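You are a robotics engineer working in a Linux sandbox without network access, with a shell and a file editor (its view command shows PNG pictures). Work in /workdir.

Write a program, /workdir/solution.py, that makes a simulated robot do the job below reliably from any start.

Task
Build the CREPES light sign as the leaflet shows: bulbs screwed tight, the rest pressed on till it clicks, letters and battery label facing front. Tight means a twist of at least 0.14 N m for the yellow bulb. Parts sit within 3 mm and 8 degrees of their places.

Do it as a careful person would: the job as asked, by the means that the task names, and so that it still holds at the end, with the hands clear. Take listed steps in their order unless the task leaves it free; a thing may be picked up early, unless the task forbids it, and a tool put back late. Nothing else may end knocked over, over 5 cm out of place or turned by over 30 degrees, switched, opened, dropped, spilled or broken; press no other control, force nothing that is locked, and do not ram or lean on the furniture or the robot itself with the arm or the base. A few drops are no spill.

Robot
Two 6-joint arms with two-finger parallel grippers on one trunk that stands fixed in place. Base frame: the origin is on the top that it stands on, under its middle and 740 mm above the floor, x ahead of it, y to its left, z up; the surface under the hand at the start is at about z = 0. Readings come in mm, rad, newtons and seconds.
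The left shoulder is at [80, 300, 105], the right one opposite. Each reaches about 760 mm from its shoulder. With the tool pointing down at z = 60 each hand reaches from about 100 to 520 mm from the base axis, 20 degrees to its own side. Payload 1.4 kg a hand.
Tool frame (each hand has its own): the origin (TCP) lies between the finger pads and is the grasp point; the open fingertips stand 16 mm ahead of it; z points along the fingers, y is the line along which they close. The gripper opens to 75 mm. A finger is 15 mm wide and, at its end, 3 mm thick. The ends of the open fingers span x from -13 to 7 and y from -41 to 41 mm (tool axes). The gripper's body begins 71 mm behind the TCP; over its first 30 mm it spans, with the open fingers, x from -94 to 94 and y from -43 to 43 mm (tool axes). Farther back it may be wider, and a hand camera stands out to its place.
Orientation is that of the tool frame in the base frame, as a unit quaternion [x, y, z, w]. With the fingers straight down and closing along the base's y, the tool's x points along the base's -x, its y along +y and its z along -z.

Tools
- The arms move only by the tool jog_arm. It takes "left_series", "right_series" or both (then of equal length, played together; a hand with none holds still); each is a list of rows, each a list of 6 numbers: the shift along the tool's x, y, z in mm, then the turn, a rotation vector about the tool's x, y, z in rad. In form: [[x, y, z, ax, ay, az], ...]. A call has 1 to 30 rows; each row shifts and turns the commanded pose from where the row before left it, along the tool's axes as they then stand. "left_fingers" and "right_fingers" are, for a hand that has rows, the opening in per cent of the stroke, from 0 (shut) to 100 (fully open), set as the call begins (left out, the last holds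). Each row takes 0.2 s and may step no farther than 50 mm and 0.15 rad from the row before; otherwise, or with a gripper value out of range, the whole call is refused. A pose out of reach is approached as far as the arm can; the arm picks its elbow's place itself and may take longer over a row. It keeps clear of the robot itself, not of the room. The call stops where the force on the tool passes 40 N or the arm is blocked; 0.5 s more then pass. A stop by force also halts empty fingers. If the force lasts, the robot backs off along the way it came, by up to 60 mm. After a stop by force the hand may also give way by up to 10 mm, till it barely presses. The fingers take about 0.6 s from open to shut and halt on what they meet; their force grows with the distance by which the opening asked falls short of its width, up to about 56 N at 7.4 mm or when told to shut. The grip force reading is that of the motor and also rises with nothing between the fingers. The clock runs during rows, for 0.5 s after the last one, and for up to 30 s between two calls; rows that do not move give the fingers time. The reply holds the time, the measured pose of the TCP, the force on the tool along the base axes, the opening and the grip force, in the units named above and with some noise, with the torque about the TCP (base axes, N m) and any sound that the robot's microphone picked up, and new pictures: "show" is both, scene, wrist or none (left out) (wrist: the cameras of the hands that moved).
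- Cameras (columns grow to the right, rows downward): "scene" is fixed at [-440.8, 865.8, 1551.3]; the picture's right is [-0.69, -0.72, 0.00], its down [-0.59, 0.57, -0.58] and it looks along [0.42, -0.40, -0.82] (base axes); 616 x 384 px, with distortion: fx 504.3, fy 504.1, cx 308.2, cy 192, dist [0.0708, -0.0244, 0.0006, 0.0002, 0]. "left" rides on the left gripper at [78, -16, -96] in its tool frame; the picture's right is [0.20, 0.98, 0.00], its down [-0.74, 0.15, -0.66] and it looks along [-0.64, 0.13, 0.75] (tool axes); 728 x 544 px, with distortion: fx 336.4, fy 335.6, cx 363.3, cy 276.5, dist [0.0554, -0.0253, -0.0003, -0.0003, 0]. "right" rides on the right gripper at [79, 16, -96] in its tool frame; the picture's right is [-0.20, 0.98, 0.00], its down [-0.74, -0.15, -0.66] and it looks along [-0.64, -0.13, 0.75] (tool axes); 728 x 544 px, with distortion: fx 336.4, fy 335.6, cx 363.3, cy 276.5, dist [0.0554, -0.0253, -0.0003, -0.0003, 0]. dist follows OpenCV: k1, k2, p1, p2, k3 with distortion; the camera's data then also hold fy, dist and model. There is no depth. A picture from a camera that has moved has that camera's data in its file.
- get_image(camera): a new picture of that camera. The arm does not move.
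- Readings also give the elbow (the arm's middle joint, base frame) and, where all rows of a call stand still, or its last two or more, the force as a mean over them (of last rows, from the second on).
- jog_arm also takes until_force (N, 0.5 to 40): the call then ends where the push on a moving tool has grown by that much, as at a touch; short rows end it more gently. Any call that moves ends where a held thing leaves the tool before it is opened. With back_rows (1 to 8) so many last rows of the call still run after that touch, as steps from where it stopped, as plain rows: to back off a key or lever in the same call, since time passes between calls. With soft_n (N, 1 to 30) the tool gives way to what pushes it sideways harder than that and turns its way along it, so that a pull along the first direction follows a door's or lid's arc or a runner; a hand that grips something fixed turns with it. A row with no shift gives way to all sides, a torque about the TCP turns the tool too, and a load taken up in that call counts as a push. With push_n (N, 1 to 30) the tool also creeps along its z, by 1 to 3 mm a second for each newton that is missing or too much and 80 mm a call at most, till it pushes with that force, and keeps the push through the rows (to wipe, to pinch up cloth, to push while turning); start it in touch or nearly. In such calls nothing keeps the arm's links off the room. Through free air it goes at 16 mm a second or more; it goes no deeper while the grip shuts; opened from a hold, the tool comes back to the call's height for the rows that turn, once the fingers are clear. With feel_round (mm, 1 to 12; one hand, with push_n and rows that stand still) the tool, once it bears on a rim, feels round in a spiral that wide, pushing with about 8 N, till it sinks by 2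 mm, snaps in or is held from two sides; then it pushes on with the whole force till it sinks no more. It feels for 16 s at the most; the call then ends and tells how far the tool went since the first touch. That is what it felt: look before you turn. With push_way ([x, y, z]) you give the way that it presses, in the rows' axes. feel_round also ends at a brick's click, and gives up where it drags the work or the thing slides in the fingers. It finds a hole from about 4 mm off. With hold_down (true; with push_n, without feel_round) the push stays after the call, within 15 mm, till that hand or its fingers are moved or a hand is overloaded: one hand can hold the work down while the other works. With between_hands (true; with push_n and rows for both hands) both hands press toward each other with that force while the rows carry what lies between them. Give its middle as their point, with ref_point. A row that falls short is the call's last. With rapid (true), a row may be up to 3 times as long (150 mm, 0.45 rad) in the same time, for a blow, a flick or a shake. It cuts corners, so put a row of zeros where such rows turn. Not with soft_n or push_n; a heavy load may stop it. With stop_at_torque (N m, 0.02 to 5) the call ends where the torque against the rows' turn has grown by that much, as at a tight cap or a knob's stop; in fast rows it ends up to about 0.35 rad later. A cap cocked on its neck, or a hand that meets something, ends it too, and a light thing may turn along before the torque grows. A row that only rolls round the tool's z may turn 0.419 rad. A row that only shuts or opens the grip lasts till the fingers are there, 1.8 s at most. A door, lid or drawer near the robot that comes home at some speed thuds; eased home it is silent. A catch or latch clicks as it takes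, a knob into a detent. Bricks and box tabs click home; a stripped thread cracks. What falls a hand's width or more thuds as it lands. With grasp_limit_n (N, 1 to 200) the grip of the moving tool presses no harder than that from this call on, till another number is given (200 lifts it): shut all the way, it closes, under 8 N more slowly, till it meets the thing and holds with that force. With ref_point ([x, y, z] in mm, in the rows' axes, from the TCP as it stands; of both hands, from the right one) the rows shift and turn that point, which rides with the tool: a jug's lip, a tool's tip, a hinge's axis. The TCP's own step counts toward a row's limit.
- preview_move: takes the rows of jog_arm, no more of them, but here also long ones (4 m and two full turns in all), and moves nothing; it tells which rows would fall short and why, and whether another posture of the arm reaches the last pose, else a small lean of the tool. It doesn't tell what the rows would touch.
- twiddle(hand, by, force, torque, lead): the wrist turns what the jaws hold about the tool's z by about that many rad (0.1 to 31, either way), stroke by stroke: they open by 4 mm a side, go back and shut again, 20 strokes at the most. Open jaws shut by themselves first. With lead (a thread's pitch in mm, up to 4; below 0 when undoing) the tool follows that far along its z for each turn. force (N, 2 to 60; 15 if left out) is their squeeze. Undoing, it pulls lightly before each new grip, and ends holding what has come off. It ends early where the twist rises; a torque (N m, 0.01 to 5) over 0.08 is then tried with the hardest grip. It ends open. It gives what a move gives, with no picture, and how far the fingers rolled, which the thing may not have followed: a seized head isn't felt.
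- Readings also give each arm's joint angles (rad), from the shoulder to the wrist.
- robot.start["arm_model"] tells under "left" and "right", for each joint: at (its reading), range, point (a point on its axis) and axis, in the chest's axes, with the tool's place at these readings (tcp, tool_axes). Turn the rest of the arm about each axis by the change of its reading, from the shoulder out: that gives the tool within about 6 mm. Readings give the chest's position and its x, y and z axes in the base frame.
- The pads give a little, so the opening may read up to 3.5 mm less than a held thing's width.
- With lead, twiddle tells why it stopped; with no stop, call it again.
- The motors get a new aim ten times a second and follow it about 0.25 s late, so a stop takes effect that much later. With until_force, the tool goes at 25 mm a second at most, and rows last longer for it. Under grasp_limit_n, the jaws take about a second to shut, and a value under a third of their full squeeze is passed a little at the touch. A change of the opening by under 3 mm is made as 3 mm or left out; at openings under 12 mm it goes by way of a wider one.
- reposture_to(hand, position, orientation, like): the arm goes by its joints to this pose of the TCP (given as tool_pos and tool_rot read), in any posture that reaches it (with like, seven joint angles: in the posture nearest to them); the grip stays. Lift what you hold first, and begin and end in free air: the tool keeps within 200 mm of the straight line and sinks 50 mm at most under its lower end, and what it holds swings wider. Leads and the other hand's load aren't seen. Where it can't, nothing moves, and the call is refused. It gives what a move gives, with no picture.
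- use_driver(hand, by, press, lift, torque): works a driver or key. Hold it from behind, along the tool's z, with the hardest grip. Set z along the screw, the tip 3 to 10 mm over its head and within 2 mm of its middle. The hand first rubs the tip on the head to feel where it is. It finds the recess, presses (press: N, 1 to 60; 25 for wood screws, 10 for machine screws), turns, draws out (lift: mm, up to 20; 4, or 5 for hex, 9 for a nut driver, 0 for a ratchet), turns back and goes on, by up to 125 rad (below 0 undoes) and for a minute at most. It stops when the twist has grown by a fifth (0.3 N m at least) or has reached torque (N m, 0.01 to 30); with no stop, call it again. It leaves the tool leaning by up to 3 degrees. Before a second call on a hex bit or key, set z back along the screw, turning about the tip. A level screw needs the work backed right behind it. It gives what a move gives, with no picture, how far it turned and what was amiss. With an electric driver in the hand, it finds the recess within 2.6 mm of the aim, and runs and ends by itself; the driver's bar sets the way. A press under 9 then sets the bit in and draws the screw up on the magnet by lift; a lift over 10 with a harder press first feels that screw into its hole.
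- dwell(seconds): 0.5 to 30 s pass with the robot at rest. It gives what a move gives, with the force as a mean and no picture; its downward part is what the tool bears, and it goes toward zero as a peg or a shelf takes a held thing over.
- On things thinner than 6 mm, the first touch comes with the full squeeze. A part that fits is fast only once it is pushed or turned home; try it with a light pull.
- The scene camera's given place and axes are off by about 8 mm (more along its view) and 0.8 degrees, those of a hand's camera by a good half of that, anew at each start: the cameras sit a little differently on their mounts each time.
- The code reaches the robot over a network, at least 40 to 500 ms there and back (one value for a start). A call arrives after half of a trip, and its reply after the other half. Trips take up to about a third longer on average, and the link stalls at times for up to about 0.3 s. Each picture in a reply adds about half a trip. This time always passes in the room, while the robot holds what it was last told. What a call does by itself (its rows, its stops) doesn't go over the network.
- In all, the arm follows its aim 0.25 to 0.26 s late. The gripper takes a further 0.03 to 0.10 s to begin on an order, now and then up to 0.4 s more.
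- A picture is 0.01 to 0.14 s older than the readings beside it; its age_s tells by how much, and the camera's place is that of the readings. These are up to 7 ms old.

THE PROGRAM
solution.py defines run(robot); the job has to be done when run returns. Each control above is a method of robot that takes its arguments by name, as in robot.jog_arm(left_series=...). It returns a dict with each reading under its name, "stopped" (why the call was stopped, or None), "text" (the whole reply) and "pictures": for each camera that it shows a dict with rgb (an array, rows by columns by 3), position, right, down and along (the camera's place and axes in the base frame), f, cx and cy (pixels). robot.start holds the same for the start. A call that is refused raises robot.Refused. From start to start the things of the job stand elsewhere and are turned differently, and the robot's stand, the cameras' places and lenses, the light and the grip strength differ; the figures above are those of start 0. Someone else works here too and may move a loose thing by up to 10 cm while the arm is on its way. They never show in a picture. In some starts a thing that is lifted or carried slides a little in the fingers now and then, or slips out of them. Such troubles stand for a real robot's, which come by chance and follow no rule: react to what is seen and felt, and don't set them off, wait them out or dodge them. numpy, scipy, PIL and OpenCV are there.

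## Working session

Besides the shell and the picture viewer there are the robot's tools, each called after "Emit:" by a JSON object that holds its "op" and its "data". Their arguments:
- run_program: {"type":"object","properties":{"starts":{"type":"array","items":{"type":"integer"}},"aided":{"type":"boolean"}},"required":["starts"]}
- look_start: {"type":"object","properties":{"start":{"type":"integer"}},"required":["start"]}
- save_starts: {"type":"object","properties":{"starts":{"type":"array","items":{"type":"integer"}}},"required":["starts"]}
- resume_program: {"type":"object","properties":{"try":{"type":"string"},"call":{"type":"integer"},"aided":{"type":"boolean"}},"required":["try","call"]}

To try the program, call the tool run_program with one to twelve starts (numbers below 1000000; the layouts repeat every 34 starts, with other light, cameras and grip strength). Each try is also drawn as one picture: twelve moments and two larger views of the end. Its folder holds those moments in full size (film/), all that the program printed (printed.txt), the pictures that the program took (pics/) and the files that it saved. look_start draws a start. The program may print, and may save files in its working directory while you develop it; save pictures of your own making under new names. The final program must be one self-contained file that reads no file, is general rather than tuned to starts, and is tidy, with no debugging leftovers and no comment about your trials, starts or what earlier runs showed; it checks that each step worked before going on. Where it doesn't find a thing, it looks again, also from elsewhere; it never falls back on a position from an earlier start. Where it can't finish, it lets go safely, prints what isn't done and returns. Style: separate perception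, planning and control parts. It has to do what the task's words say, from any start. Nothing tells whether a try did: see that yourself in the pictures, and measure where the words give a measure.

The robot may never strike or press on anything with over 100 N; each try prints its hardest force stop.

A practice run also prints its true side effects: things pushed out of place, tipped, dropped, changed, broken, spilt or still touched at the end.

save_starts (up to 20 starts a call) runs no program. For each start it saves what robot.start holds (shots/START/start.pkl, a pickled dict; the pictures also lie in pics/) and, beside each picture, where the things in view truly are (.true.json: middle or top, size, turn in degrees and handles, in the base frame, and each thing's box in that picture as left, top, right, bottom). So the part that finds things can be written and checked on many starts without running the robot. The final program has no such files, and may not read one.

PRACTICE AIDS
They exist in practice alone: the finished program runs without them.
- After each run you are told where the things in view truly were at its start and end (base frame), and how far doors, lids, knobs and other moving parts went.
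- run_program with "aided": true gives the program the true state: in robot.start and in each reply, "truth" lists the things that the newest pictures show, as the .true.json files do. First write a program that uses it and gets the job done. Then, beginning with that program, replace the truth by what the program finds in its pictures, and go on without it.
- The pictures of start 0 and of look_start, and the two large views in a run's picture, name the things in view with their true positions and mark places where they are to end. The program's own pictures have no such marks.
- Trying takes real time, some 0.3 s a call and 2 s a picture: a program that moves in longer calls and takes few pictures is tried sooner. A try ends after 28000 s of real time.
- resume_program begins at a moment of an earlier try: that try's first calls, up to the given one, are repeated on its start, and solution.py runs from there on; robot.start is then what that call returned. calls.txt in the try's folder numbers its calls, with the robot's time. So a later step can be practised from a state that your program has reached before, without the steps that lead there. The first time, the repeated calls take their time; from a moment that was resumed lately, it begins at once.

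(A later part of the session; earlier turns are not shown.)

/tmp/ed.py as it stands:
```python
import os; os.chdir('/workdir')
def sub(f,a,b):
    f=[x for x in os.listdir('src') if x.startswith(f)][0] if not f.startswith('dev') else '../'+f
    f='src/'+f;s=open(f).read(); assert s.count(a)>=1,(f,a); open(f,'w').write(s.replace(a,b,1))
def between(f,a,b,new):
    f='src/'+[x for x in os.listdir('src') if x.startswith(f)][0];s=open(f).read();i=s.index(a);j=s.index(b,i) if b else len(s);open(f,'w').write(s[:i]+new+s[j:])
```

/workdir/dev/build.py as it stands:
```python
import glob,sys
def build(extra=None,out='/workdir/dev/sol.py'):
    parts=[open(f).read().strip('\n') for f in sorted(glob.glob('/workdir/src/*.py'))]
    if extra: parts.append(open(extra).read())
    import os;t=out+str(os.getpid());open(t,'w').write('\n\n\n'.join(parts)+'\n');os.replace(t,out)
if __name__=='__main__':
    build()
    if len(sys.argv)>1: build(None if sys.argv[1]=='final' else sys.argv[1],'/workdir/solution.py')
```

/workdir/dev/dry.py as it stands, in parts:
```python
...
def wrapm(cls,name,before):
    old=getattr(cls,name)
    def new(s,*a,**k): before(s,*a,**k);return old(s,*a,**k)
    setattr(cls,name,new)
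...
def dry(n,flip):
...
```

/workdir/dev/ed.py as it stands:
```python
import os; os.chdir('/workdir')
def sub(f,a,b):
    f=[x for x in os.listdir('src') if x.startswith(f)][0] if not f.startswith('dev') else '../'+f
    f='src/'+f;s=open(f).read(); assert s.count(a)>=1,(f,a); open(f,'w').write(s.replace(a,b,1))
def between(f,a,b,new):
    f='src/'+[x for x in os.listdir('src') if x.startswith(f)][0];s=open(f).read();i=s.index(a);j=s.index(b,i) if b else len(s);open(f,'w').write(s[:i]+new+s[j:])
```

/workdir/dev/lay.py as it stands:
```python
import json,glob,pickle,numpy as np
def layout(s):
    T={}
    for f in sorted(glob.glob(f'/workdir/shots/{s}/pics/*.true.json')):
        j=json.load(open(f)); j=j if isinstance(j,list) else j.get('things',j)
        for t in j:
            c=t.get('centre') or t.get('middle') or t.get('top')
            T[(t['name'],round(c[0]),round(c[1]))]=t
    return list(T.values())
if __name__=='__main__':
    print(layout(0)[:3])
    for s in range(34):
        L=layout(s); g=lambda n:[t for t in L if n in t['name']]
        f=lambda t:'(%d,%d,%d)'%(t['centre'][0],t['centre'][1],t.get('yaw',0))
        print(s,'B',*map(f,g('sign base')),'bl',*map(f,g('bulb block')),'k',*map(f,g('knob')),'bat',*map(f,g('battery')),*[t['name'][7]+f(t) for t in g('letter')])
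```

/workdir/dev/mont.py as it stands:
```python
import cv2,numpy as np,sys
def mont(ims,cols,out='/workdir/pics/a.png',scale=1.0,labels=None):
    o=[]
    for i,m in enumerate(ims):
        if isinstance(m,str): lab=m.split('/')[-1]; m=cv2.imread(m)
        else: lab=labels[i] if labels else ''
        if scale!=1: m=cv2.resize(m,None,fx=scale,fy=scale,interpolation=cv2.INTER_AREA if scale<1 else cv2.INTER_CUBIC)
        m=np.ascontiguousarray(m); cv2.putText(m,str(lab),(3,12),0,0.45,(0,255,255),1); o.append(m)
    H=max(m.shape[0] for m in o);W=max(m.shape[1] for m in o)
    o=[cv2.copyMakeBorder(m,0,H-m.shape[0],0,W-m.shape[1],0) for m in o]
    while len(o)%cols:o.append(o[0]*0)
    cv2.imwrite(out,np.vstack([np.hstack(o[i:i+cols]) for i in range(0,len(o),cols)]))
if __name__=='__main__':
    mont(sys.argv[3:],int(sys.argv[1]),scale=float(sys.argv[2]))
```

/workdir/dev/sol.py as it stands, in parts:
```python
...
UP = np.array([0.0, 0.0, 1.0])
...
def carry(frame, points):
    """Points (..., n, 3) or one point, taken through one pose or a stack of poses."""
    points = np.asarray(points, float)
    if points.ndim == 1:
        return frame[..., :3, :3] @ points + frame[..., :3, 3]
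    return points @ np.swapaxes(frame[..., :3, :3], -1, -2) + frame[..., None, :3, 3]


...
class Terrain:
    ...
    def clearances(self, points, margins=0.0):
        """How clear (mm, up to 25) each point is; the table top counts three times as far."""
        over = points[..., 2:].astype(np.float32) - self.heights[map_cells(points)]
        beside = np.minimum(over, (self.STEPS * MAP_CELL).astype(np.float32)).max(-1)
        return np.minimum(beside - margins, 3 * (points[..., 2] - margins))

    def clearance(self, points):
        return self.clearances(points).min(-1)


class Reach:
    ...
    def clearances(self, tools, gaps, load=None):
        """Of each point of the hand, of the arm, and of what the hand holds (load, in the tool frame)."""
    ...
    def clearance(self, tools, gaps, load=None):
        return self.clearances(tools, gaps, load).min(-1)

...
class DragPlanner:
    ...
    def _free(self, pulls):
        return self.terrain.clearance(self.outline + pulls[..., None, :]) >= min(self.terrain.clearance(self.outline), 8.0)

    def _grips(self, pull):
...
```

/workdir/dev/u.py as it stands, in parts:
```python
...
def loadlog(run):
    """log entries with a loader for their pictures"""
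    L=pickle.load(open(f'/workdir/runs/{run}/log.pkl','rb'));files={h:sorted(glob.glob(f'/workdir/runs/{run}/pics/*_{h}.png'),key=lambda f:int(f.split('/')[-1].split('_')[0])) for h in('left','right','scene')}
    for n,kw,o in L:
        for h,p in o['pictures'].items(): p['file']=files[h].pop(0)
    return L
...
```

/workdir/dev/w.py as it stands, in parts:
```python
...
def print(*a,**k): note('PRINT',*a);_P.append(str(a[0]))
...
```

```bash
cd /workdir/dev; cat ../src/60*.py; cat > t21.py <<'E'
from dry import *
class Stop(BaseException): pass
def hit(s,kind,frame,terrain,*a):
    if kind.name=='R':
        o=carry(frame,kind.shell)*[1,1,0]+9*UP;print(terrain.clearance(o),[round(float(terrain.clearance(o+[-k,.15*k,0]))) for k in range(0,200,20)]);raise Stop
wrapm(DragPlanner,'__init__',hit)
try: dry(22,0)
except Stop: pass
E
python3 t21.py
```

```text
# ----------------------------------------------------------------------------------------------
# Planning: free space and the ways through it
# ----------------------------------------------------------------------------------------------

MAP_CELL, MAP_CORNER, MAP_SHAPE = 2.5, np.array([-200.0, -800.0]), (480, 640)
LEAST_ROOM, LEAST_CLEARANCE, BACK_OFF = 0.03, 2.5, 42.0


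def map_cells(points):
    cells = ((points[..., :2] - MAP_CORNER) / MAP_CELL).astype(np.int32)
    return cells[..., 0].clip(0, MAP_SHAPE[0] - 1), cells[..., 1].clip(0, MAP_SHAPE[1] - 1)


def stamp_column(heights, x, y, radius, top):
    mark = np.zeros(MAP_SHAPE, np.uint8)
    row, col = map_cells(np.array([x, y]))
    cv2.circle(mark, (int(col), int(row)), int(radius / MAP_CELL), 1, -1)
    np.maximum(heights, mark * np.int16(top), out=heights)


def stamp_points(heights, points):
    np.maximum.at(heights, map_cells(points), points[:, 2].astype(np.int16) + 1)


class Terrain:
    """The heights of all that stands on the table, widened in steps to tell how clear a point is."""

    STEPS = np.array([0, 1, 2, 3, 5, 7, 10])

    def __init__(self, heights):
        self.heights = np.stack([cv2.dilate(heights, disc(step)) for step in self.STEPS], -1)
        self.heights[self.heights == 0] = -100

    def clearances(self, points, margins=0.0):
        """How clear (mm, up to 25) each point is; the table top counts three times as far."""
        over = points[..., 2:].astype(np.float32) - self.heights[map_cells(points)]
        beside = np.minimum(over, (self.STEPS * MAP_CELL).astype(np.float32)).max(-1)
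        return np.minimum(beside - margins, 3 * (points[..., 2] - margins))

    def clearance(self, points):
        return self.clearances(points).min(-1)


class Reach:
    """What one arm can do in a given terrain; joints are readings, poses are true, and limits hold for both."""

    def __init__(self, shape, calibration, terrain):
        self.hand, self.shape, self.calibration, self.terrain = shape.hand, shape, calibration, terrain
        error = calibration.error(self.hand, calibration.USUAL_POSTURE)
        self.low, self.high = JOINT_LOW - np.minimum(error, 0.0), JOINT_HIGH - np.maximum(error, 0.0)

    def joints(self, tools):
        return self.calibration.read_joints(self.hand, tools)

    def room(self, tools):
        """How far (rad) the arm stays from its joints' limits, or as much from the robot's body."""
        joints = self.joints(tools)
        return np.minimum(joint_room(joints, self.low, self.high), LEAST_ROOM + body_gap(self.hand, joints) / 300.0)

    def clearances(self, tools, gaps, load=None):
        """Of each point of the hand, of the arm, and of what the hand holds (load, in the tool frame)."""
        parts = [self.terrain.clearances(carry(tools, self.shape.opened(gaps)), self.shape.margins),
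                 self.terrain.clearances(self.shape.arm(arm_joints(self.hand, tools)))]
        if load is not None:
            points = carry(tools, load)
            parts.append(np.minimum(self.terrain.clearances(points), points[..., 2] - 3.0))
        return np.concatenate(parts, -1)

    def clearance(self, tools, gaps, load=None):
        return self.clearances(tools, gaps, load).min(-1)

    def eased(self, tool):
        """The pose, leant outward about the TCP as far as the wrist and the elbow need it."""
        for _ in range(12):
            joints = self.joints(tool)
            excess = max(joints[3] - self.high[3] + 0.02, 0.15 * (self.low[2] - joints[2]))
            if excess <= 0:
                break
            axis = arm_chain(self.hand, joints)[2][3]
            tool = pose(Rotation.from_rotvec(-axis * (0.5 * excess + 0.004)).as_matrix() @ tool[:3, :3], tool[:3, 3])
        return tool

    def lifting_room(self, tools, lift):
        """The room at poses and that much higher; none where the fingers would not point down."""
        room = np.full(tools.shape[:-2], -1.0)
        likely = (tools[..., 2, 2] < -0.25) & (norm(tools[..., :2, 3] - ARM_FOOT[:2] * [1, SIDE[self.hand]], axis=-1) < 770)
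        likely[likely] = joint_room(arm_joints(self.hand, tools[likely])) > -0.15
        lifted = tools[likely]
        lifted[:, 2, 3] += np.broadcast_to(lift, likely.shape)[likely]
        room[likely] = np.minimum(self.room(tools[likely]), self.room(lifted))
        return room

    def entry_clearance(self, tools, gaps):
        """The clearance of the hand as it comes to poses along its own axis."""
        clear = np.min([self.clearance(tools @ shift(0, 0, -back), gaps) for back in (0, 20, BACK_OFF)], 0)
        behind = self.joints(tools @ shift(0, 0, -BACK_OFF))
        within = ((behind > self.low) & (behind < self.high))[..., [0, 4, 5]].all(-1)
        return np.where(within & (body_gap(self.hand, behind) > 0), clear, -1.0)

    def raised(self, joints, rise, draw_in=0.0):
        tool = arm_pose(self.hand, joints)
        inward = unit((ARM_FOOT * [1, SIDE[self.hand], 1] - tool[:3, 3]) * [1, 1, 0])
        moved = arm_joints(self.hand, shift(*(rise * UP + draw_in * inward)) @ tool)
        moved[[0, 4, 5]] = joints[[0, 4, 5]]
        moved[1:4] += max(self.low[2] + 0.1 - moved[2], 0.0) * np.array([-0.5, 1.0, -0.5])
        return np.clip(moved, self.low + 0.02, self.high - 0.02)

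    def ways(self, start, end):
        """The corners of ways from start to end that are worth trying, the plainest first."""
        yield [start, end]
        heights = [arm_pose(self.hand, joints)[2, 3] for joints in (start, end)]
        for draw_in, rise in product((0.0, 90.0), (0.0, 35.0, 70.0, 110.0, 160.0, 230.0)):
            yield [start, *(self.raised(joints, max(heights) + rise - height, draw_in)
                            for joints, height in zip((start, end), heights)), end]
        random = np.random.default_rng(0)
        for _ in range(150):
            first, last = (self.raised(joints, random.uniform(10, 160), random.uniform(-40, 80)) for joints in (start, end))
            middle = first + (last - first) * random.uniform(0, 1, 6).round(1)
            yield [start, first, self.raised(middle, random.uniform(0, 160), random.uniform(-40, 160)), last, end]

    def leeway(self, path, gap, load):
        """By how much a path is clearer than is wanted, and than is needed; near its ends less is asked."""
        tools = self.calibration.true_tool(self.hand, path)
        clear = np.c_[self.clearances(tools, gap, load), body_gap(self.hand, path)]
        gone = np.concatenate([[0.0], np.cumsum(norm(np.diff(tools[:, :3, 3], axis=0), axis=1))])
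        wanted, needed = np.full(len(path), 15.0), np.full(len(path), LEAST_CLEARANCE)
        for ahead, away in ((slice(None), gone), (slice(None, None, -1), gone[-1] - gone[::-1])):
            rows = clear[ahead]
            rows -= np.minimum(rows[0], 0.0) * (np.logical_and.accumulate(rows < LEAST_CLEARANCE) & (away < 120.0)[:, None])
        for end, away in ((clear[0].min(), gone), (clear[-1].min(), gone[-1] - gone)):
            wanted, needed = np.minimum(wanted, end - 2.0 + 0.12 * away), np.minimum(needed, end - 2.0 + 0.03 * away)
        return np.min(clear.min(1) - wanted), np.min(clear.min(1) - needed)

    def route(self, start, end, gap, load=None):
        """Joint angles, closely spaced, along a free way from start to end; None if none is found."""
        best, best_spare = None, -np.inf
        for count, corners in enumerate(self.ways(start, end)):
            path = np.vstack([start] + [np.linspace(a, b, 2 + int(np.abs(b - a).max() / 0.025))[1:]
                                        for a, b in zip(corners, corners[1:])])
            spare, least = self.leeway(path, gap, load)
            if spare > best_spare and least >= 0:
                best, best_spare = path, spare
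            if best_spare >= -0.15 * max(count - 12, 0):
                break
        return best
-211.0 [-211, 0, 5, -14, -14, -22, -22, -22, -22, -22]
```

```bash
cd /workdir/dev; python3 - <<'E'
from ed import *
sub('66','''        return self.terrain.clearance(self.outline + pulls[..., None, :]) >= min(self.terrain.clearance(self.outline), 8.0)
''','''        present = self.terrain.clearances(self.outline)
        return np.all(self.terrain.clearances(self.outline + pulls[..., None, :]) >= np.minimum(present, np.clip(present.min(), 2.0, 8.0)), -1)
''')
E
python3 build.py; (python3 dry.py 22 1 2 28 > /tmp/dryA.txt 2>&1 & python3 dry.py 3 13 14 24 17 > /tmp/dryB.txt 2>&1 ; wait) & sleep 560; cat /tmp/dryA.txt /tmp/dryB.txt | cut -c1-220
```

```text
22 OK 1086s 368c 96p cpu82 ~k45/120~P11/80~R45/119 bu:r24 bu:r7 bu:r0 bu:r0 kn:rl0 ba:lr0 C:ll14 R:lll21 E:ll21 P:lll21 E:lr21 S:~S5/340lr14 0
1 OK 1164s 397c 101p cpu159 ~k28/100~P5/59~E28/59 bu:r24 bu:r7 bu:r7 bu:r7 kn:~k34/60~k28/60~k28/160r24 ba:rrrrr7 C:ll21 R:lll42 E:lr41 P:llr42 E:llr42 S:lr24 0
2 OK 1134s 382c 97p cpu120 +Pl~E68/100~E45/160 bu:l32 bu:l48 bu:r48 bu:r40 kn:l7 ba:ll15 C:lrl7 R:lrl7 E:lrl7 P:rl14 E:lrl14 S:lrl21 0
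28 OK 1164s 401c 103p cpu143 ~k22/160+Rl+Sl~k22/80 bu:l32 bu:r40 bu:r24 bu:r7 kn:~k34/160~k22/60rl0 ba:rr7 C:lrl15 R:ll15 E:lrl21 P:lll28 E:lll28 S:lr35 0
3 OK 1140s 384c 97p cpu118 ~b51/140 bu:r7 bu:r0 bu:r0 bu:r7 kn:r15 ba:~b34/160rlllr0 C:llr35 R:lrr21 E:lr14 P:~P22/80lr14 E:lr7 S:lr7 0
13 OK 1203s 410c 106p cpu137 ~b28/200~b11/120 bu:r24 bu:r7 bu:r0 bu:r0 kn:rl0 ba:??+Rl~b11/80lllrr0 C:lll21 R:ll28 E:lll21 P:lr21 E:llr21 S:lr21 0
14 OK 1078s 376c 95p cpu100 ~k28/140~R11/300 bu:r32 bu:r15 bu:r7 bu:r0 kn:rl0 ba:rr7 C:lll21 R:lll28 E:ll28 P:ll35 E:llr21 S:llr21 0
24 OK 1116s 385c 96p cpu100 +kr~b28/40 bu:r15l0 bu:r40 bu:r32 bu:r15 kn:rl0 ba:rr15 C:lrl15 R:rrl15 E:ll21 P:ll35 E:ll35 S:llr42 0
17 OK 1093s 371c 94p cpu74 ~k28/59~E34/100 bu:r7 bu:r0 bu:r0 bu:r0 kn:r15 ba:rlllr0 C:lr21 R:llr14 E:lr7 P:lr7 E:lr7 S:lr7 0
```

```bash
cd /workdir; cat dev/mk.sh; dev/mk.sh; cp solution.py runs/sol015.py
```

```text
#!/bin/bash
cd /workdir; cat dev/w.py $1 > /tmp/extra.py; python3 dev/build.py /tmp/extra.py; python3 -c "compile(open('solution.py').read(),'s','exec')"
```

Emit:
{"op": "run_program", "data": {"starts": [17,18,19,20,21,23,24,25,26,27,28,29], "aided": true}}

```text
start 17: the program ran to its end; ended at 1166 s after 414 calls; force stops 0; side effects: none; picture: runs/015_start17/film.png
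truly, at the start (base frame, mm): sign base middle [330.0, -149.0, 37.0], turned -173.0 degrees; yellow bulb middle [391.0, -311.0, 37.0], turned -77.0 degrees; yellow bulb middle [465.0, -294.0, 37.0], turned -77.0 degrees; yellow bulb middle [408.0, -386.0, 37.0], turned -77.0 degrees; yellow bulb middle [482.0, -368.0, 37.0], turned -77.0 degrees; dimmer knob middle [601.0, -321.0, 11.0], turned 37.0 degrees; battery pack middle [221.0, -368.0, 14.0], turned -40.0 degrees; letter c block middle [246.0, 305.0, 13.0], turned 130.0 degrees; letter r block middle [493.0, 411.0, 13.0], turned 88.0 degrees; letter e block middle [649.0, 279.0, 13.0], turned -147.0 degrees; letter p block middle [540.0, 215.0, 13.0], turned -85.0 degrees; letter e block middle [491.0, 48.0, 13.0], turned -169.0 degrees; letter s block middle [283.0, 202.0, 13.0], turned 97.0 degrees; bulb block middle [436.0, -340.0, 11.0], turned -77.0 degrees; leaflet middle [711.0, -50.0, 133.0], turned -90.0 degrees; lid middle [757.0, 470.0, 154.0], turned -96.0 degrees
truly, at the end (base frame, mm): sign base middle [330.0, -149.0, 37.0], turned -173.0 degrees; yellow bulb middle [432.0, -95.0, 63.0], turned 141.0 degrees; yellow bulb middle [289.0, -114.0, 63.0], turned 22.0 degrees; yellow bulb middle [360.0, -104.0, 63.0], turned -141.0 degrees; yellow bulb middle [217.0, -123.0, 63.0], turned -158.0 degrees; dimmer knob middle [498.0, -86.0, 44.0], turned 46.0 degrees; battery pack middle [148.0, -132.0, 68.0], turned -172.0 degrees; letter c block middle [489.0, -173.0, 105.0], turned -173.0 degrees; letter r block middle [428.0, -181.0, 106.0], turned -173.0 degrees; letter e block middle [366.0, -189.0, 106.0], turned -173.0 degrees; letter p block middle [305.0, -197.0, 106.0], turned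 -172.0 degrees; letter e block middle [243.0, -205.0, 106.0], turned -173.0 degrees; letter s block middle [182.0, -213.0, 106.0], turned -173.0 degrees; bulb block middle [436.0, -340.0, 11.0], turned -77.0 degrees
414 1166s real 2626.76 cpu 175.64 2 prints, last: ['The sign is built.']

start 18: the program ran to its end; ended at 1657 s after 504 calls; force stops 0; side effects: none; picture: runs/015_start18/film.png
truly, at the start (base frame, mm): sign base middle [323.0, -23.0, 37.0], turned 172.0 degrees; yellow bulb middle [444.0, -374.0, 37.0], turned -109.0 degrees; yellow bulb middle [516.0, -399.0, 37.0], turned -109.0 degrees; yellow bulb middle [419.0, -446.0, 37.0], turned -109.0 degrees; yellow bulb middle [491.0, -471.0, 37.0], turned -109.0 degrees; dimmer knob middle [435.0, -287.0, 11.0], turned -71.0 degrees; battery pack middle [237.0, -186.0, 14.0], turned -99.0 degrees; letter c block middle [527.0, 420.0, 13.0], turned -171.0 degrees; letter r block middle [270.0, 337.0, 13.0], turned -133.0 degrees; letter e block middle [408.0, 312.0, 13.0], turned 150.0 degrees; letter p block middle [571.0, 231.0, 13.0], turned -49.0 degrees; letter e block middle [271.0, 173.0, 13.0], turned -36.0 degrees; letter s block middle [417.0, 151.0, 13.0], turned 147.0 degrees; bulb block middle [468.0, -423.0, 11.0], turned -109.0 degrees; lid middle [757.0, 470.0, 154.0], turned -96.0 degrees; coffee jar middle [757.0, 470.0, 82.0], turned -96.0 degrees
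truly, at the end (base frame, mm): sign base middle [323.0, -22.0, 37.0], turned 172.0 degrees; yellow bulb middle [293.0, 22.0, 63.0], turned -129.0 degrees; yellow bulb middle [222.0, 33.0, 63.0], turned -12.0 degrees; yellow bulb middle [364.0, 12.0, 63.0], turned -35.0 degrees; yellow bulb middle [436.0, 1.0, 63.0], turned -157.0 degrees; dimmer knob middle [502.0, -9.0, 44.0], turned -89.0 degrees; battery pack middle [153.0, 43.0, 68.0], turned 171.0 degrees; letter c block middle [470.0, -90.0, 105.0], turned 171.0 degrees; letter r block middle [408.0, -81.0, 106.0], turned 172.0 degrees; letter e block middle [347.0, -72.0, 106.0], turned 172.0 degrees; letter p block middle [286.0, -62.0, 106.0], turned 172.0 degrees; letter e block middle [224.0, -53.0, 106.0], turned 172.0 degrees; letter s block middle [163.0, -44.0, 106.0], turned 172.0 degrees; bulb block middle [468.0, -423.0, 11.0], turned -109.0 degrees
504 1657s real 3632.21 cpu 327.57 2 prints, last: ['The sign is built.']

start 19: the program ran to its end; ended at 1541 s after 490 calls; force stops 0; side effects: none; picture: runs/015_start19/film.png
truly, at the start (base frame, mm): sign base middle [194.0, 22.0, 37.0], turned -89.0 degrees; yellow bulb middle [381.0, -164.0, 37.0], turned -123.0 degrees; yellow bulb middle [444.0, -206.0, 37.0], turned -123.0 degrees; yellow bulb middle [339.0, -227.0, 37.0], turned -123.0 degrees; yellow bulb middle [402.0, -269.0, 37.0], turned -123.0 degrees; dimmer knob middle [597.0, -128.0, 11.0], turned 149.0 degrees; battery pack middle [439.0, 118.0, 14.0], turned 145.0 degrees; letter c block middle [306.0, 470.0, 13.0], turned -155.0 degrees; letter r block middle [548.0, 252.0, 13.0], turned 129.0 degrees; letter e block middle [457.0, 474.0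, 13.0], turned -166.0 degrees; letter p block middle [134.0, 483.0, 13.0], turned 133.0 degrees; letter e block middle [496.0, 586.0, 13.0], turned -176.0 degrees; letter s block middle [392.0, 609.0, 13.0], turned -13.0 degrees; bulb block middle [391.0, -217.0, 11.0], turned -123.0 degrees; sugar box middle [757.0, -370.0, 27.0], turned -95.0 degrees
truly, at the end (base frame, mm): sign base middle [194.0, 22.0, 37.0], turned -89.0 degrees; yellow bulb middle [153.0, 130.0, 63.0], turned 105.0 degrees; yellow bulb middle [155.0, -86.0, 63.0], turned 91.0 degrees; yellow bulb middle [154.0, 58.0, 63.0], turned 144.0 degrees; yellow bulb middle [154.0, -14.0, 63.0], turned 150.0 degrees; dimmer knob middle [152.0, 197.0, 44.0], turned 45.0 degrees; battery pack middle [156.0, -157.0, 68.0], turned -90.0 degrees; letter c block middle [237.0, 178.0, 105.0], turned -90.0 degrees; letter r block middle [238.0, 116.0, 106.0], turned -89.0 degrees; letter e block middle [240.0, -70.0, 106.0], turned -89.0 degrees; letter s block middle [241.0, -132.0, 106.0], turned -90.0 degrees
490 1541s real 3192.71 cpu 274.56 6 prints, last: ['The sign is built.']

start 20: the program ran to its end; ended at 1184 s after 419 calls; force stops 0; side effects: none; picture: runs/015_start20/film.png
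truly, at the start (base frame, mm): sign base middle [339.0, 36.0, 37.0], turned -27.0 degrees; yellow bulb middle [406.0, -240.0, 37.0], turned -58.0 degrees; yellow bulb middle [470.0, -200.0, 37.0], turned -58.0 degrees; yellow bulb middle [446.0, -305.0, 37.0], turned -58.0 degrees; yellow bulb middle [511.0, -265.0, 37.0], turned -58.0 degrees; dimmer knob middle [296.0, -222.0, 11.0], turned -157.0 degrees; battery pack middle [200.0, -194.0, 14.0], turned -79.0 degrees; letter c block middle [337.0, 443.0, 13.0], turned -135.0 degrees; letter r block middle [259.0, 452.0, 13.0], turned 143.0 degrees; letter e block middle [432.0, 312.0, 13.0], turned -94.0 degrees; letter p block middle [530.0, 562.0, 13.0], turned -131.0 degrees; letter e block middle [244.0, 287.0, 13.0], turned 54.0 degrees; letter s block middle [572.0, 414.0, 13.0], turned 49.0 degrees; bulb block middle [458.0, -253.0, 11.0], turned -58.0 degrees; sugar box middle [757.0, -470.0, 27.0], turned -95.0 degrees
truly, at the end (base frame, mm): sign base middle [339.0, 36.0, 37.0], turned -27.0 degrees; yellow bulb middle [225.0, 49.0, 63.0], turned 7.0 degrees; dimmer knob middle [165.0, 79.0, 44.0], turned -108.0 degrees; battery pack middle [480.0, -81.0, 68.0], turned -27.0 degrees; letter c block middle [221.0, 146.0, 105.0], turned -27.0 degrees; letter r block middle [277.0, 118.0, 106.0], turned -27.0 degrees; letter e block middle [443.0, 34.0, 106.0], turned -27.0 degrees; letter p block middle [387.0, 62.0, 106.0], turned -27.0 degrees; letter e block middle [332.0, 90.0, 106.0], turned -27.0 degrees; letter s block middle [498.0, 6.0, 106.0], turned -27.0 degrees; bulb block middle [458.0, -253.0, 11.0], turned -58.0 degrees
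419 1184s real 2680.31 cpu 206.32 1 prints, last: ['The sign is built.']

start 21: the program ran to its end; ended at 1613 s after 522 calls; force stops 0; side effects: none; picture: runs/015_start21/film.png
truly, at the start (base frame, mm): sign base middle [316.0, 57.0, 37.0], turned 165.0 degrees; yellow bulb middle [347.0, -411.0, 37.0], turned -73.0 degrees; yellow bulb middle [420.0, -389.0, 37.0], turned -73.0 degrees; yellow bulb middle [370.0, -484.0, 37.0], turned -73.0 degrees; yellow bulb middle [443.0, -461.0, 37.0], turned -73.0 degrees; dimmer knob middle [387.0, -243.0, 11.0], turned -103.0 degrees; battery pack middle [529.0, -130.0, 14.0], turned -103.0 degrees; letter c block middle [471.0, 273.0, 13.0], turned 1.0 degrees; letter r block middle [350.0, 445.0, 13.0], turned -173.0 degrees; letter e block middle [701.0, 294.0, 13.0], turned 15.0 degrees; letter p block middle [567.0, 426.0, 13.0], turned 45.0 degrees; letter e block middle [332.0, 274.0, 13.0], turned -142.0 degrees; letter s block middle [451.0, 404.0, 13.0], turned 3.0 degrees; bulb block middle [395.0, -436.0, 11.0], turned -73.0 degrees; leaflet middle [709.0, -115.0, 133.0], turned -93.0 degrees; lid middle [757.0, 470.0, 154.0], turned -96.0 degrees
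truly, at the end (base frame, mm): sign base middle [316.0, 57.0, 37.0], turned 165.0 degrees; yellow bulb middle [361.0, 86.0, 63.0], turned 90.0 degrees; yellow bulb middle [431.0, 67.0, 63.0], turned 140.0 degrees; yellow bulb middle [292.0, 105.0, 63.0], turned 151.0 degrees; yellow bulb middle [222.0, 124.0, 63.0], turned 171.0 degrees; dimmer knob middle [495.0, 49.0, 44.0], turned -119.0 degrees; battery pack middle [153.0, 142.0, 68.0], turned 164.0 degrees; letter c block middle [454.0, -27.0, 105.0], turned 164.0 degrees; letter r block middle [394.0, -11.0, 106.0], turned 165.0 degrees; letter e block middle [214.0, 38.0, 106.0], turned 165.0 degrees; letter p block middle [274.0, 22.0, 106.0], turned 165.0 degrees; letter e block middle [334.0, 5.0, 106.0], turned 165.0 degrees; letter s block middle [155.0, 54.0, 106.0], turned 165.0 degrees; bulb block middle [395.0, -436.0, 11.0], turned -73.0 degrees
522 1612s real 3329.62 cpu 279.44 9 prints, last: ['The sign is built.']

start 23: the program ran to its end; ended at 1432 s after 434 calls; force stops 0; side effects: none; picture: runs/015_start23/film.png
truly, at the start (base frame, mm): sign base middle [320.0, -67.0, 37.0], turned 19.0 degrees; yellow bulb middle [460.0, -260.0, 37.0], turned -92.0 degrees; yellow bulb middle [536.0, -263.0, 37.0], turned -92.0 degrees; yellow bulb middle [457.0, -336.0, 37.0], turned -92.0 degrees; yellow bulb middle [533.0, -339.0, 37.0], turned -92.0 degrees; dimmer knob middle [304.0, -273.0, 11.0], turned -50.0 degrees; battery pack middle [601.0, -400.0, 14.0], turned 5.0 degrees; letter c block middle [507.0, 158.0, 13.0], turned -152.0 degrees; letter r block middle [648.0, 334.0, 13.0], turned 95.0 degrees; letter e block middle [255.0, 332.0, 13.0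], turned 10.0 degrees; letter p block middle [257.0, 165.0, 13.0], turned 162.0 degrees; letter e block middle [397.0, 263.0, 13.0], turned -131.0 degrees; letter s block middle [421.0, 484.0, 13.0], turned -146.0 degrees; bulb block middle [497.0, -300.0, 11.0], turned -92.0 degrees; leaflet middle [718.0, 62.0, 133.0], turned -91.0 degrees; sugar box middle [757.0, -470.0, 27.0], turned -95.0 degrees
truly, at the end (base frame, mm): sign base middle [320.0, -67.0, 37.0], turned 19.0 degrees; yellow bulb middle [367.0, -93.0, 63.0], turned -46.0 degrees; yellow bulb middle [231.0, -141.0, 63.0], turned -4.0 degrees; yellow bulb middle [435.0, -70.0, 63.0], turned -58.0 degrees; yellow bulb middle [299.0, -117.0, 63.0], turned -43.0 degrees; dimmer knob middle [168.0, -162.0, 44.0], turned -45.0 degrees; battery pack middle [503.0, -47.0, 68.0], turned 20.0 degrees; letter c block middle [159.0, -76.0, 105.0], turned 19.0 degrees; letter e block middle [393.0, 5.0, 106.0], turned 19.0 degrees; letter s block middle [452.0, 26.0, 106.0], turned 19.0 degrees; bulb block middle [497.0, -300.0, 11.0], turned -92.0 degrees
434 1431s real 2977.37 cpu 202.66 3 prints, last: ['The sign is built.']

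start 24: the program ran to its end; ended at 1469 s after 504 calls; force stops 0; side effects: none; picture: runs/015_start24/film.png
truly, at the start (base frame, mm): sign base middle [424.0, 158.0, 37.0], turned -91.0 degrees; yellow bulb middle [394.0, -283.0, 37.0], turned -104.0 degrees; yellow bulb middle [468.0, -302.0, 37.0], turned -104.0 degrees; yellow bulb middle [376.0, -357.0, 37.0], turned -104.0 degrees; yellow bulb middle [449.0, -376.0, 37.0], turned -104.0 degrees; dimmer knob middle [562.0, -90.0, 11.0], turned -167.0 degrees; battery pack middle [659.0, -290.0, 14.0], turned -43.0 degrees; letter c block middle [567.0, 523.0, 13.0], turned 82.0 degrees; letter r block middle [259.0, 94.0, 13.0], turned 80.0 degrees; letter e block middle [304.0, 423.0, 13.0], turned 103.0 degrees; letter p block middle [210.0, 189.0, 13.0], turned -10.0 degrees; letter e block middle [360.0, 579.0, 13.0], turned 35.0 degrees; letter s block middle [479.0, 457.0, 13.0], turned 132.0 degrees; bulb block middle [422.0, -329.0, 11.0], turned -104.0 degrees; leaflet middle [718.0, 165.0, 133.0], turned -92.0 degrees; sugar box middle [757.0, -470.0, 27.0], turned -95.0 degrees
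truly, at the end (base frame, mm): sign base middle [423.0, 158.0, 37.0], turned -92.0 degrees; yellow bulb middle [386.0, 268.0, 63.0], turned 38.0 degrees; dimmer knob middle [388.0, 334.0, 44.0], turned -35.0 degrees; letter c block middle [473.0, 312.0, 105.0], turned -92.0 degrees; letter r block middle [471.0, 250.0, 106.0], turned -92.0 degrees; letter p block middle [468.0, 126.0, 106.0], turned -92.0 degrees; letter e block middle [469.0, 188.0, 106.0], turned -92.0 degrees; letter s block middle [464.0, 2.0, 106.0], turned -92.0 degrees; bulb block middle [422.0, -329.0, 11.0], turned -104.0 degrees
504 1469s real 3155.44 cpu 274.42 5 prints, last: ['The sign is built.']

start 25: the program ran to its end; ended at 1279 s after 438 calls; force stops 0; side effects: none; picture: runs/015_start25/film.png
truly, at the start (base frame, mm): sign base middle [286.0, 6.0, 37.0], turned 127.0 degrees; yellow bulb middle [415.0, -322.0, 37.0], turned -57.0 degrees; yellow bulb middle [479.0, -281.0, 37.0], turned -57.0 degrees; yellow bulb middle [456.0, -386.0, 37.0], turned -57.0 degrees; yellow bulb middle [520.0, -345.0, 37.0], turned -57.0 degrees; dimmer knob middle [269.0, -358.0, 11.0], turned -76.0 degrees; battery pack middle [549.0, 7.0, 14.0], turned -19.0 degrees; letter c block middle [483.0, 312.0, 13.0], turned 74.0 degrees; letter r block middle [522.0, 465.0, 13.0], turned 68.0 degrees; letter e block middle [723.0, 362.0, 13.0], turned -94.0 degrees; letter p block middle [430.0, 583.0, 13.0], turned -173.0 degrees; letter e block middle [350.0, 304.0, 13.0], turned -133.0 degrees; letter s block middle [261.0, 299.0, 13.0], turned 49.0 degrees; bulb block middle [468.0, -334.0, 11.0], turned -57.0 degrees; sugar box middle [757.0, -470.0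, 27.0], turned -95.0 degrees; leaflet middle [722.0, -31.0, 133.0], turned -89.0 degrees
truly, at the end (base frame, mm): sign base middle [286.0, 6.0, 37.0], turned 127.0 degrees; yellow bulb middle [297.0, 59.0, 63.0], turned 177.0 degrees; yellow bulb middle [254.0, 116.0, 63.0], turned 145.0 degrees; yellow bulb middle [339.0, 1.0, 63.0], turned 87.0 degrees; yellow bulb middle [382.0, -57.0, 63.0], turned 131.0 degrees; dimmer knob middle [422.0, -111.0, 44.0], turned -113.0 degrees; battery pack middle [212.0, 173.0, 68.0], turned 126.0 degrees; letter c block middle [342.0, -146.0, 105.0], turned 127.0 degrees; letter r block middle [305.0, -96.0, 106.0], turned 126.0 degrees; letter e block middle [268.0, -46.0, 106.0], turned 126.0 degrees; letter p block middle [231.0, 4.0, 106.0], turned 127.0 degrees; letter e block middle [194.0, 54.0, 106.0], turned 127.0 degrees; letter s block middle [157.0, 103.0, 106.0], turned 127.0 degrees
438 1279s real 2827.06 cpu 227.35 1 prints, last: ['The sign is built.']

start 26: the program ran to its end; ended at 1217 s after 418 calls; force stops 0; side effects: none; picture: runs/015_start26/film.png
truly, at the start (base frame, mm): sign base middle [308.0, 75.0, 37.0], turned 0.0 degrees; yellow bulb middle [307.0, -261.0, 37.0], turned -57.0 degrees; yellow bulb middle [370.0, -219.0, 37.0], turned -57.0 degrees; yellow bulb middle [348.0, -324.0, 37.0], turned -57.0 degrees; yellow bulb middle [412.0, -283.0, 37.0], turned -57.0 degrees; dimmer knob middle [484.0, -344.0, 11.0], turned 26.0 degrees; battery pack middle [202.0, -81.0, 14.0], turned 116.0 degrees; letter c block middle [579.0, 456.0, 13.0], turned 86.0 degrees; letter r block middle [164.0, 359.0, 13.0], turned 170.0 degrees; letter e block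 middle [331.0, 276.0, 13.0], turned 150.0 degrees; letter p block middle [391.0, 318.0, 13.0], turned -178.0 degrees; letter e block middle [394.0, 452.0, 13.0], turned 179.0 degrees; letter s block middle [494.0, 208.0, 13.0], turned -78.0 degrees; bulb block middle [359.0, -272.0, 11.0], turned -57.0 degrees; sugar box middle [707.0, -470.0, 27.0], turned -95.0 degrees; leaflet middle [678.0, 19.0, 133.0], turned -90.0 degrees
truly, at the end (base frame, mm): sign base middle [308.0, 74.0, 37.0], turned 0.0 degrees; yellow bulb middle [416.0, 35.0, 63.0], turned -11.0 degrees; battery pack middle [486.0, 36.0, 68.0], turned 1.0 degrees; letter c block middle [152.0, 118.0, 105.0], turned 0.0 degrees; letter r block middle [214.0, 119.0, 106.0], turned 0.0 degrees; letter e block middle [400.0, 120.0, 106.0], turned 0.0 degrees; letter p block middle [338.0, 120.0, 106.0], turned 0.0 degrees; letter e block middle [276.0, 119.0, 106.0], turned 0.0 degrees; letter s block middle [462.0, 120.0, 106.0], turned 0.0 degrees; bulb block middle [359.0, -271.0, 11.0], turned -57.0 degrees
418 1217s real 2601.39 cpu 178.04 1 prints, last: ['The sign is built.']

start 27: the program ran to its end; ended at 1475 s after 476 calls; force stops 0; side effects: none; picture: runs/015_start27/film.png
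truly, at the start (base frame, mm): sign base middle [406.0, 58.0, 37.0], turned -93.0 degrees; yellow bulb middle [418.0, -234.0, 37.0], turned -84.0 degrees; yellow bulb middle [494.0, -226.0, 37.0], turned -84.0 degrees; yellow bulb middle [426.0, -310.0, 37.0], turned -84.0 degrees; yellow bulb middle [502.0, -302.0, 37.0], turned -84.0 degrees; dimmer knob middle [288.0, -339.0, 11.0], turned -144.0 degrees; battery pack middle [257.0, -3.0, 14.0], turned -133.0 degrees; letter c block middle [336.0, 570.0, 13.0], turned -148.0 degrees; letter r block middle [167.0, 369.0, 13.0], turned 99.0 degrees; letter e block middle [606.0, 379.0, 13.0], turned 136.0 degrees; letter p block middle [473.0, 402.0, 13.0], turned 107.0 degrees; letter e block middle [366.0, 462.0, 13.0], turned -174.0 degrees; letter s block middle [248.0, 183.0, 13.0], turned 166.0 degrees; bulb block middle [460.0, -268.0, 11.0], turned -84.0 degrees; sugar box middle [707.0, -420.0, 27.0], turned -95.0 degrees
truly, at the end (base frame, mm): sign base middle [406.0, 58.0, 37.0], turned -93.0 degrees; battery pack middle [356.0, -118.0, 68.0], turned -93.0 degrees; letter r block middle [456.0, 149.0, 106.0], turned -93.0 degrees; letter e block middle [453.0, 87.0, 106.0], turned -93.0 degrees; letter s block middle [442.0, -99.0, 106.0], turned -94.0 degrees; bulb block middle [460.0, -268.0, 11.0], turned -84.0 degrees
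476 1474s real 3121.85 cpu 265.25 5 prints, last: ['The sign is built.']

start 28: the program ran to its end; ended at 1639 s after 565 calls; force stops 0; side effects: none; picture: runs/015_start28/film.png
truly, at the start (base frame, mm): sign base middle [412.0, 150.0, 37.0], turned -90.0 degrees; yellow bulb middle [405.0, -144.0, 37.0], turned -86.0 degrees; yellow bulb middle [481.0, -140.0, 37.0], turned -86.0 degrees; yellow bulb middle [410.0, -220.0, 37.0], turned -86.0 degrees; yellow bulb middle [486.0, -216.0, 37.0], turned -86.0 degrees; dimmer knob middle [568.0, -7.0, 11.0], turned -158.0 degrees; battery pack middle [238.0, -211.0, 14.0], turned -1.0 degrees; letter c block middle [137.0, 486.0, 13.0], turned -87.0 degrees; letter r block middle [547.0, 246.0, 13.0], turned -167.0 degrees; letter e block middle [385.0, 469.0, 13.0], turned 85.0 degrees; letter p block middle [209.0, 126.0, 13.0], turned -61.0 degrees; letter e block middle [426.0, 608.0, 13.0], turned 60.0 degrees; letter s block middle [582.0, 445.0, 13.0], turned -58.0 degrees; bulb block middle [446.0, -180.0, 11.0], turned -86.0 degrees; leaflet middle [717.0, 86.0, 133.0], turned -91.0 degrees; sugar box middle [757.0, -370.0, 27.0], turned -95.0 degrees
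truly, at the end (base frame, mm): sign base middle [412.0, 150.0, 37.0], turned -90.0 degrees; dimmer knob middle [372.0, 325.0, 44.0], turned -153.0 degrees; battery pack middle [371.0, -30.0, 68.0], turned -90.0 degrees; letter c block middle [457.0, 305.0, 105.0], turned -90.0 degrees; letter r block middle [457.0, 243.0, 106.0], turned -90.0 degrees; letter e block middle [457.0, 181.0, 106.0], turned -90.0 degrees; letter p block middle [457.0, 119.0, 106.0], turned -90.0 degrees; letter e block middle [457.0, 57.0, 106.0], turned -90.0 degrees; letter s block middle [457.0, -5.0, 106.0], turned -90.0 degrees
565 1639s real 3570.71 cpu 369.31 22 prints, last: ['The sign is built.']

start 29: the simulator could not run this start; take another
```

```bash
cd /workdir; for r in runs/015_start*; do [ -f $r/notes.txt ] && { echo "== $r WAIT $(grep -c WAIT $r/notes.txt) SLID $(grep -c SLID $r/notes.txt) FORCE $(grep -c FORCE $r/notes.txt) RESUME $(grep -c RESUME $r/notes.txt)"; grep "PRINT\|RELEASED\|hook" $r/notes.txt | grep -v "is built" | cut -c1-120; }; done
```

```text
== runs/015_start17 WAIT 0 SLID 0 FORCE 0 RESUME 0
236 677s PRINT battery: the battery has slid too far to be put down there
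== runs/015_start18 WAIT 1 SLID 2 FORCE 10 RESUME 0
330 1136s PRINT letter 1 (C): the C slipped out of the fingers
== runs/015_start19 WAIT 2 SLID 1 FORCE 0 RESUME 0
27 141s PRINT knob: the knob is not where it was
247 768s PRINT battery: the battery slipped out of the fingers
279 879s PRINT letter 1 (C): the C slipped out of the fingers
319 1002s PRINT letter 2 (R): the R slipped out of the fingers
340 1070s PRINT letter 2 (R): the R slipped out of the fingers
== runs/015_start20 WAIT 0 SLID 0 FORCE 1 RESUME 0
== runs/015_start21 WAIT 4 SLID 3 FORCE 2 RESUME 0
26 131s PRINT battery: the battery is not where it was
34 156s PRINT battery: the battery has slid too far to be put down there
263 753s PRINT battery: the battery slipped out of the fingers
294 886s PRINT battery: no battery was found
311 972s PRINT battery: the battery does not lie as was thought
323 1011s PRINT battery: the battery was not gripped
328 1023s PRINT battery: the battery slipped out of the fingers
490 1515s PRINT letter 6 (S): the S slipped out of the fingers
== runs/015_start23 WAIT 1 SLID 2 FORCE 1 RESUME 0
168 570s PRINT bulb 1: the bulb is not in its socket
377 1252s PRINT letter 5 (E): the E slipped out of the fingers
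== runs/015_start24 WAIT 1 SLID 2 FORCE 0 RESUME 0
249 708s PRINT battery: the battery is not where it was
255 730s PRINT battery: the battery is not where it was
265 770s PRINT battery: the battery is not where it was
275 810s PRINT battery: the battery is not where it was
== runs/015_start25 WAIT 4 SLID 0 FORCE 0 RESUME 0
== runs/015_start26 WAIT 1 SLID 0 FORCE 0 RESUME 0
== runs/015_start27 WAIT 1 SLID 3 FORCE 5 RESUME 4
326 1018s PRINT letter 2 (R): a move was cut short: something is in the way
330 1025s PRINT R: a move was cut short: it fell short
332 1028s PRINT R: a move was cut short: it fell short
374 1174s PRINT letter 3 (E): the E has slid too far in the fingers
== runs/015_start28 WAIT 1 SLID 1 FORCE 15 RESUME 0
34 143s PRINT R: the R was not gripped
54 201s PRINT R: the R was not gripped
58 224s PRINT knob: the knob is not where it was
66 241s PRINT R: the R was not gripped
68 258s PRINT knob: the knob does not lie as was thought
313 914s PRINT R: the R was not gripped
319 922s PRINT R: the R was not gripped
325 932s PRINT R: the R was not gripped
363 1048s PRINT letter 2 (R): the R was not gripped
369 1064s PRINT letter 2 (R): the R was not gripped
373 1079s PRINT letter 2 (R): the R was not gripped
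377 1093s PRINT letter 2 (R): the R was not gripped
381 1107s PRINT letter 2 (R): the R was not gripped
385 1122s PRINT letter 2 (R): the R was not gripped
389 1134s PRINT letter 2 (R): the R was not gripped
393 1147s PRINT letter 2 (R): the R was not gripped
397 1156s PRINT letter 2 (R): the R was not gripped
401 1165s PRINT letter 2 (R): the R was not gripped
405 1176s PRINT letter 2 (R): the R was not gripped
532 1542s PRINT letter 6 (S): the S slipped out of the fingers
549 1597s PRINT letter 6 (S): the S slipped out of the fingers
```

```bash
cd /workdir; awk '$1>=28 && $1<=36 || $1>=358 && $1<=375|| $1>=401 && $1<=412' runs/015_start28/notes.txt | cut -c1-190; cd dev; python3 - <<'E'
from u import *
L=loadlog('015_start28')
for i in list(range(30,35))+list(range(366,370)):
    n,kw,o=L[i];h='left' if 'left_series' in kw else 'right'
    print(i,h,len(kw[h+'_series']),o[h+'_tool_pos'],o[h+'_finger_gap'],o[h+'_wrist_force'],[ (t['centre'],t['yaw'],t['tilt']) for t in o.get('truth') or [] if 'letter r' in t['name']],list(o['pictures']))
E
```

```text
29 138s   sight R 0.88 220 [ 2.3 -2.5  1.5 -0.2 -0.3  0.2]
32 141s   FORCE [9.3, -2.3, 10.7] correct
34 143s PRINT R: the R was not gripped
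34 143s ASIDE S [581. 457.  13.] l>[598. 438.  16.]
35 148s   sight S 0.74 202 [-2.9  1.8  1.9  0.4  0.1 -0. ]
358 1043s   sight R 0.89 224 [-0.4 -0.8  0.7 -0.3  0.1 -0.1]
363 1048s PRINT letter 2 (R): the R was not gripped
363 1048s PLAN letter 2 (R) [545. 256.  13.] l/100>[189.  11.  16.]l r/60>[220. -20.   0.]u l/16>[454. 251.  62.]u cpu 9.3
364 1059s   sight R 0.88 225 [ 0.3 -1.2 -0.8 -0.3 -0.1 -0.1]
369 1064s PRINT letter 2 (R): the R was not gripped
369 1064s PLAN letter 2 (R) [545. 255.  13.] l/90>[138. -69.  16.]l r/70>[260.  40.   0.]u l/16>[454. 251.  62.]u cpu 9.1
370 1075s   sight R 0.67 165 [-1.  -0.7  2.  -0.2  0.2  0.1]
371 1077s   FORCE [3.7, 1.0, 14.2] take
372 1078s   FORCE [4.2, 1.1, 14.0] grip
373 1079s PRINT letter 2 (R): the R was not gripped
373 1079s PLAN letter 2 (R) [545. 257.  13.] l/90>[117.  20.  16.]l r/70>[260.  40.   0.]u l/16>[454. 251.  62.]u cpu 9.1
374 1090s   sight R 0.72 187 [ 0.3 -1.  -1.1 -0.2 -0.8  0.1]
375 1091s   FORCE [6.4, 1.9, 15.1] take
401 1165s PRINT letter 2 (R): the R was not gripped
401 1165s PLAN letter 2 (R) [546. 256.  13.] l/90>[249.  82.  16.]l r/60>[220. -20.   0.]u l/16>[454. 251.  62.]u cpu 6.2
402 1173s   sight R 0.74 198 [-0.7 -0.3  0.9 -0.2  0.2  0.1]
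403 1175s   FORCE [6.9, 0.3, 13.8] take
404 1176s   FORCE [5.0, 0.4, 14.1] grip
405 1176s PRINT letter 2 (R): the R was not gripped
405 1176s PLAN letter 2 (R) [547. 256.  13.] l/100>[269. 611.  16.]l l/55>[200. 480.   0.]u l/16>[454. 251.  62.]u cpu 5.6
406 1184s   sight R 0.89 219 [ 0.6 -0.7 -0.6 -0.3 -0.5 -0.2]
410 1189s   took 45.20 [ 1.5  0.  -1.7 -0.   0.4 -0. ] F [-3.4, 0.4, 1.1]
412 1197s   held  [-0.2  0.7 -1.1  1.  -0.5 -3.2] gap 45.20 1 0.71/181 0.71/181
30 left 5 [550.5, 266.7, 22.3] 67.7 [4.7, -0.5, 5.0] [([547.0, 246.0, 13.0], -167.0, 94)] []
31 left 1 [550.1, 266.8, 21.8] 67.7 [-0.3, -0.9, 3.9] [([547.0, 246.0, 13.0], -167.0, 94)] []
32 left 2 [549.7, 267.1, 21.8] 67.3 [9.3, -2.3, 10.7] [([547.0, 246.0, 13.0], -167.0, 94)] []
33 left 1 [549.7, 267.1, 21.8] 67.3 [8.9, -1.5, 9.7] [([547.0, 246.0, 13.0], -167.0, 94)] []
34 left 2 [547.4, 262.8, 63.1] 68.0 [-4.7, -0.1, -1.1] [([547.0, 246.0, 13.0], -167.0, 94)] []
366 left 2 [549.9, 266.5, 21.4] 68.0 [7.3, -0.8, 8.8] [([547.0, 246.0, 13.0], -167.0, 94)] []
367 left 1 [549.6, 267.2, 21.3] 67.7 [10.1, -1.1, 9.3] [([547.0, 246.0, 13.0], -167.0, 94)] []
368 left 1 [549.6, 267.3, 21.3] 67.7 [10.6, -0.5, 8.4] [([547.0, 246.0, 13.0], -167.0, 94)] []
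369 left 2 [548.0, 265.0, 63.2] 68.3 [-0.1, -0.2, -0.1] [([547.0, 246.0, 13.0], -167.0, 94)] []
```

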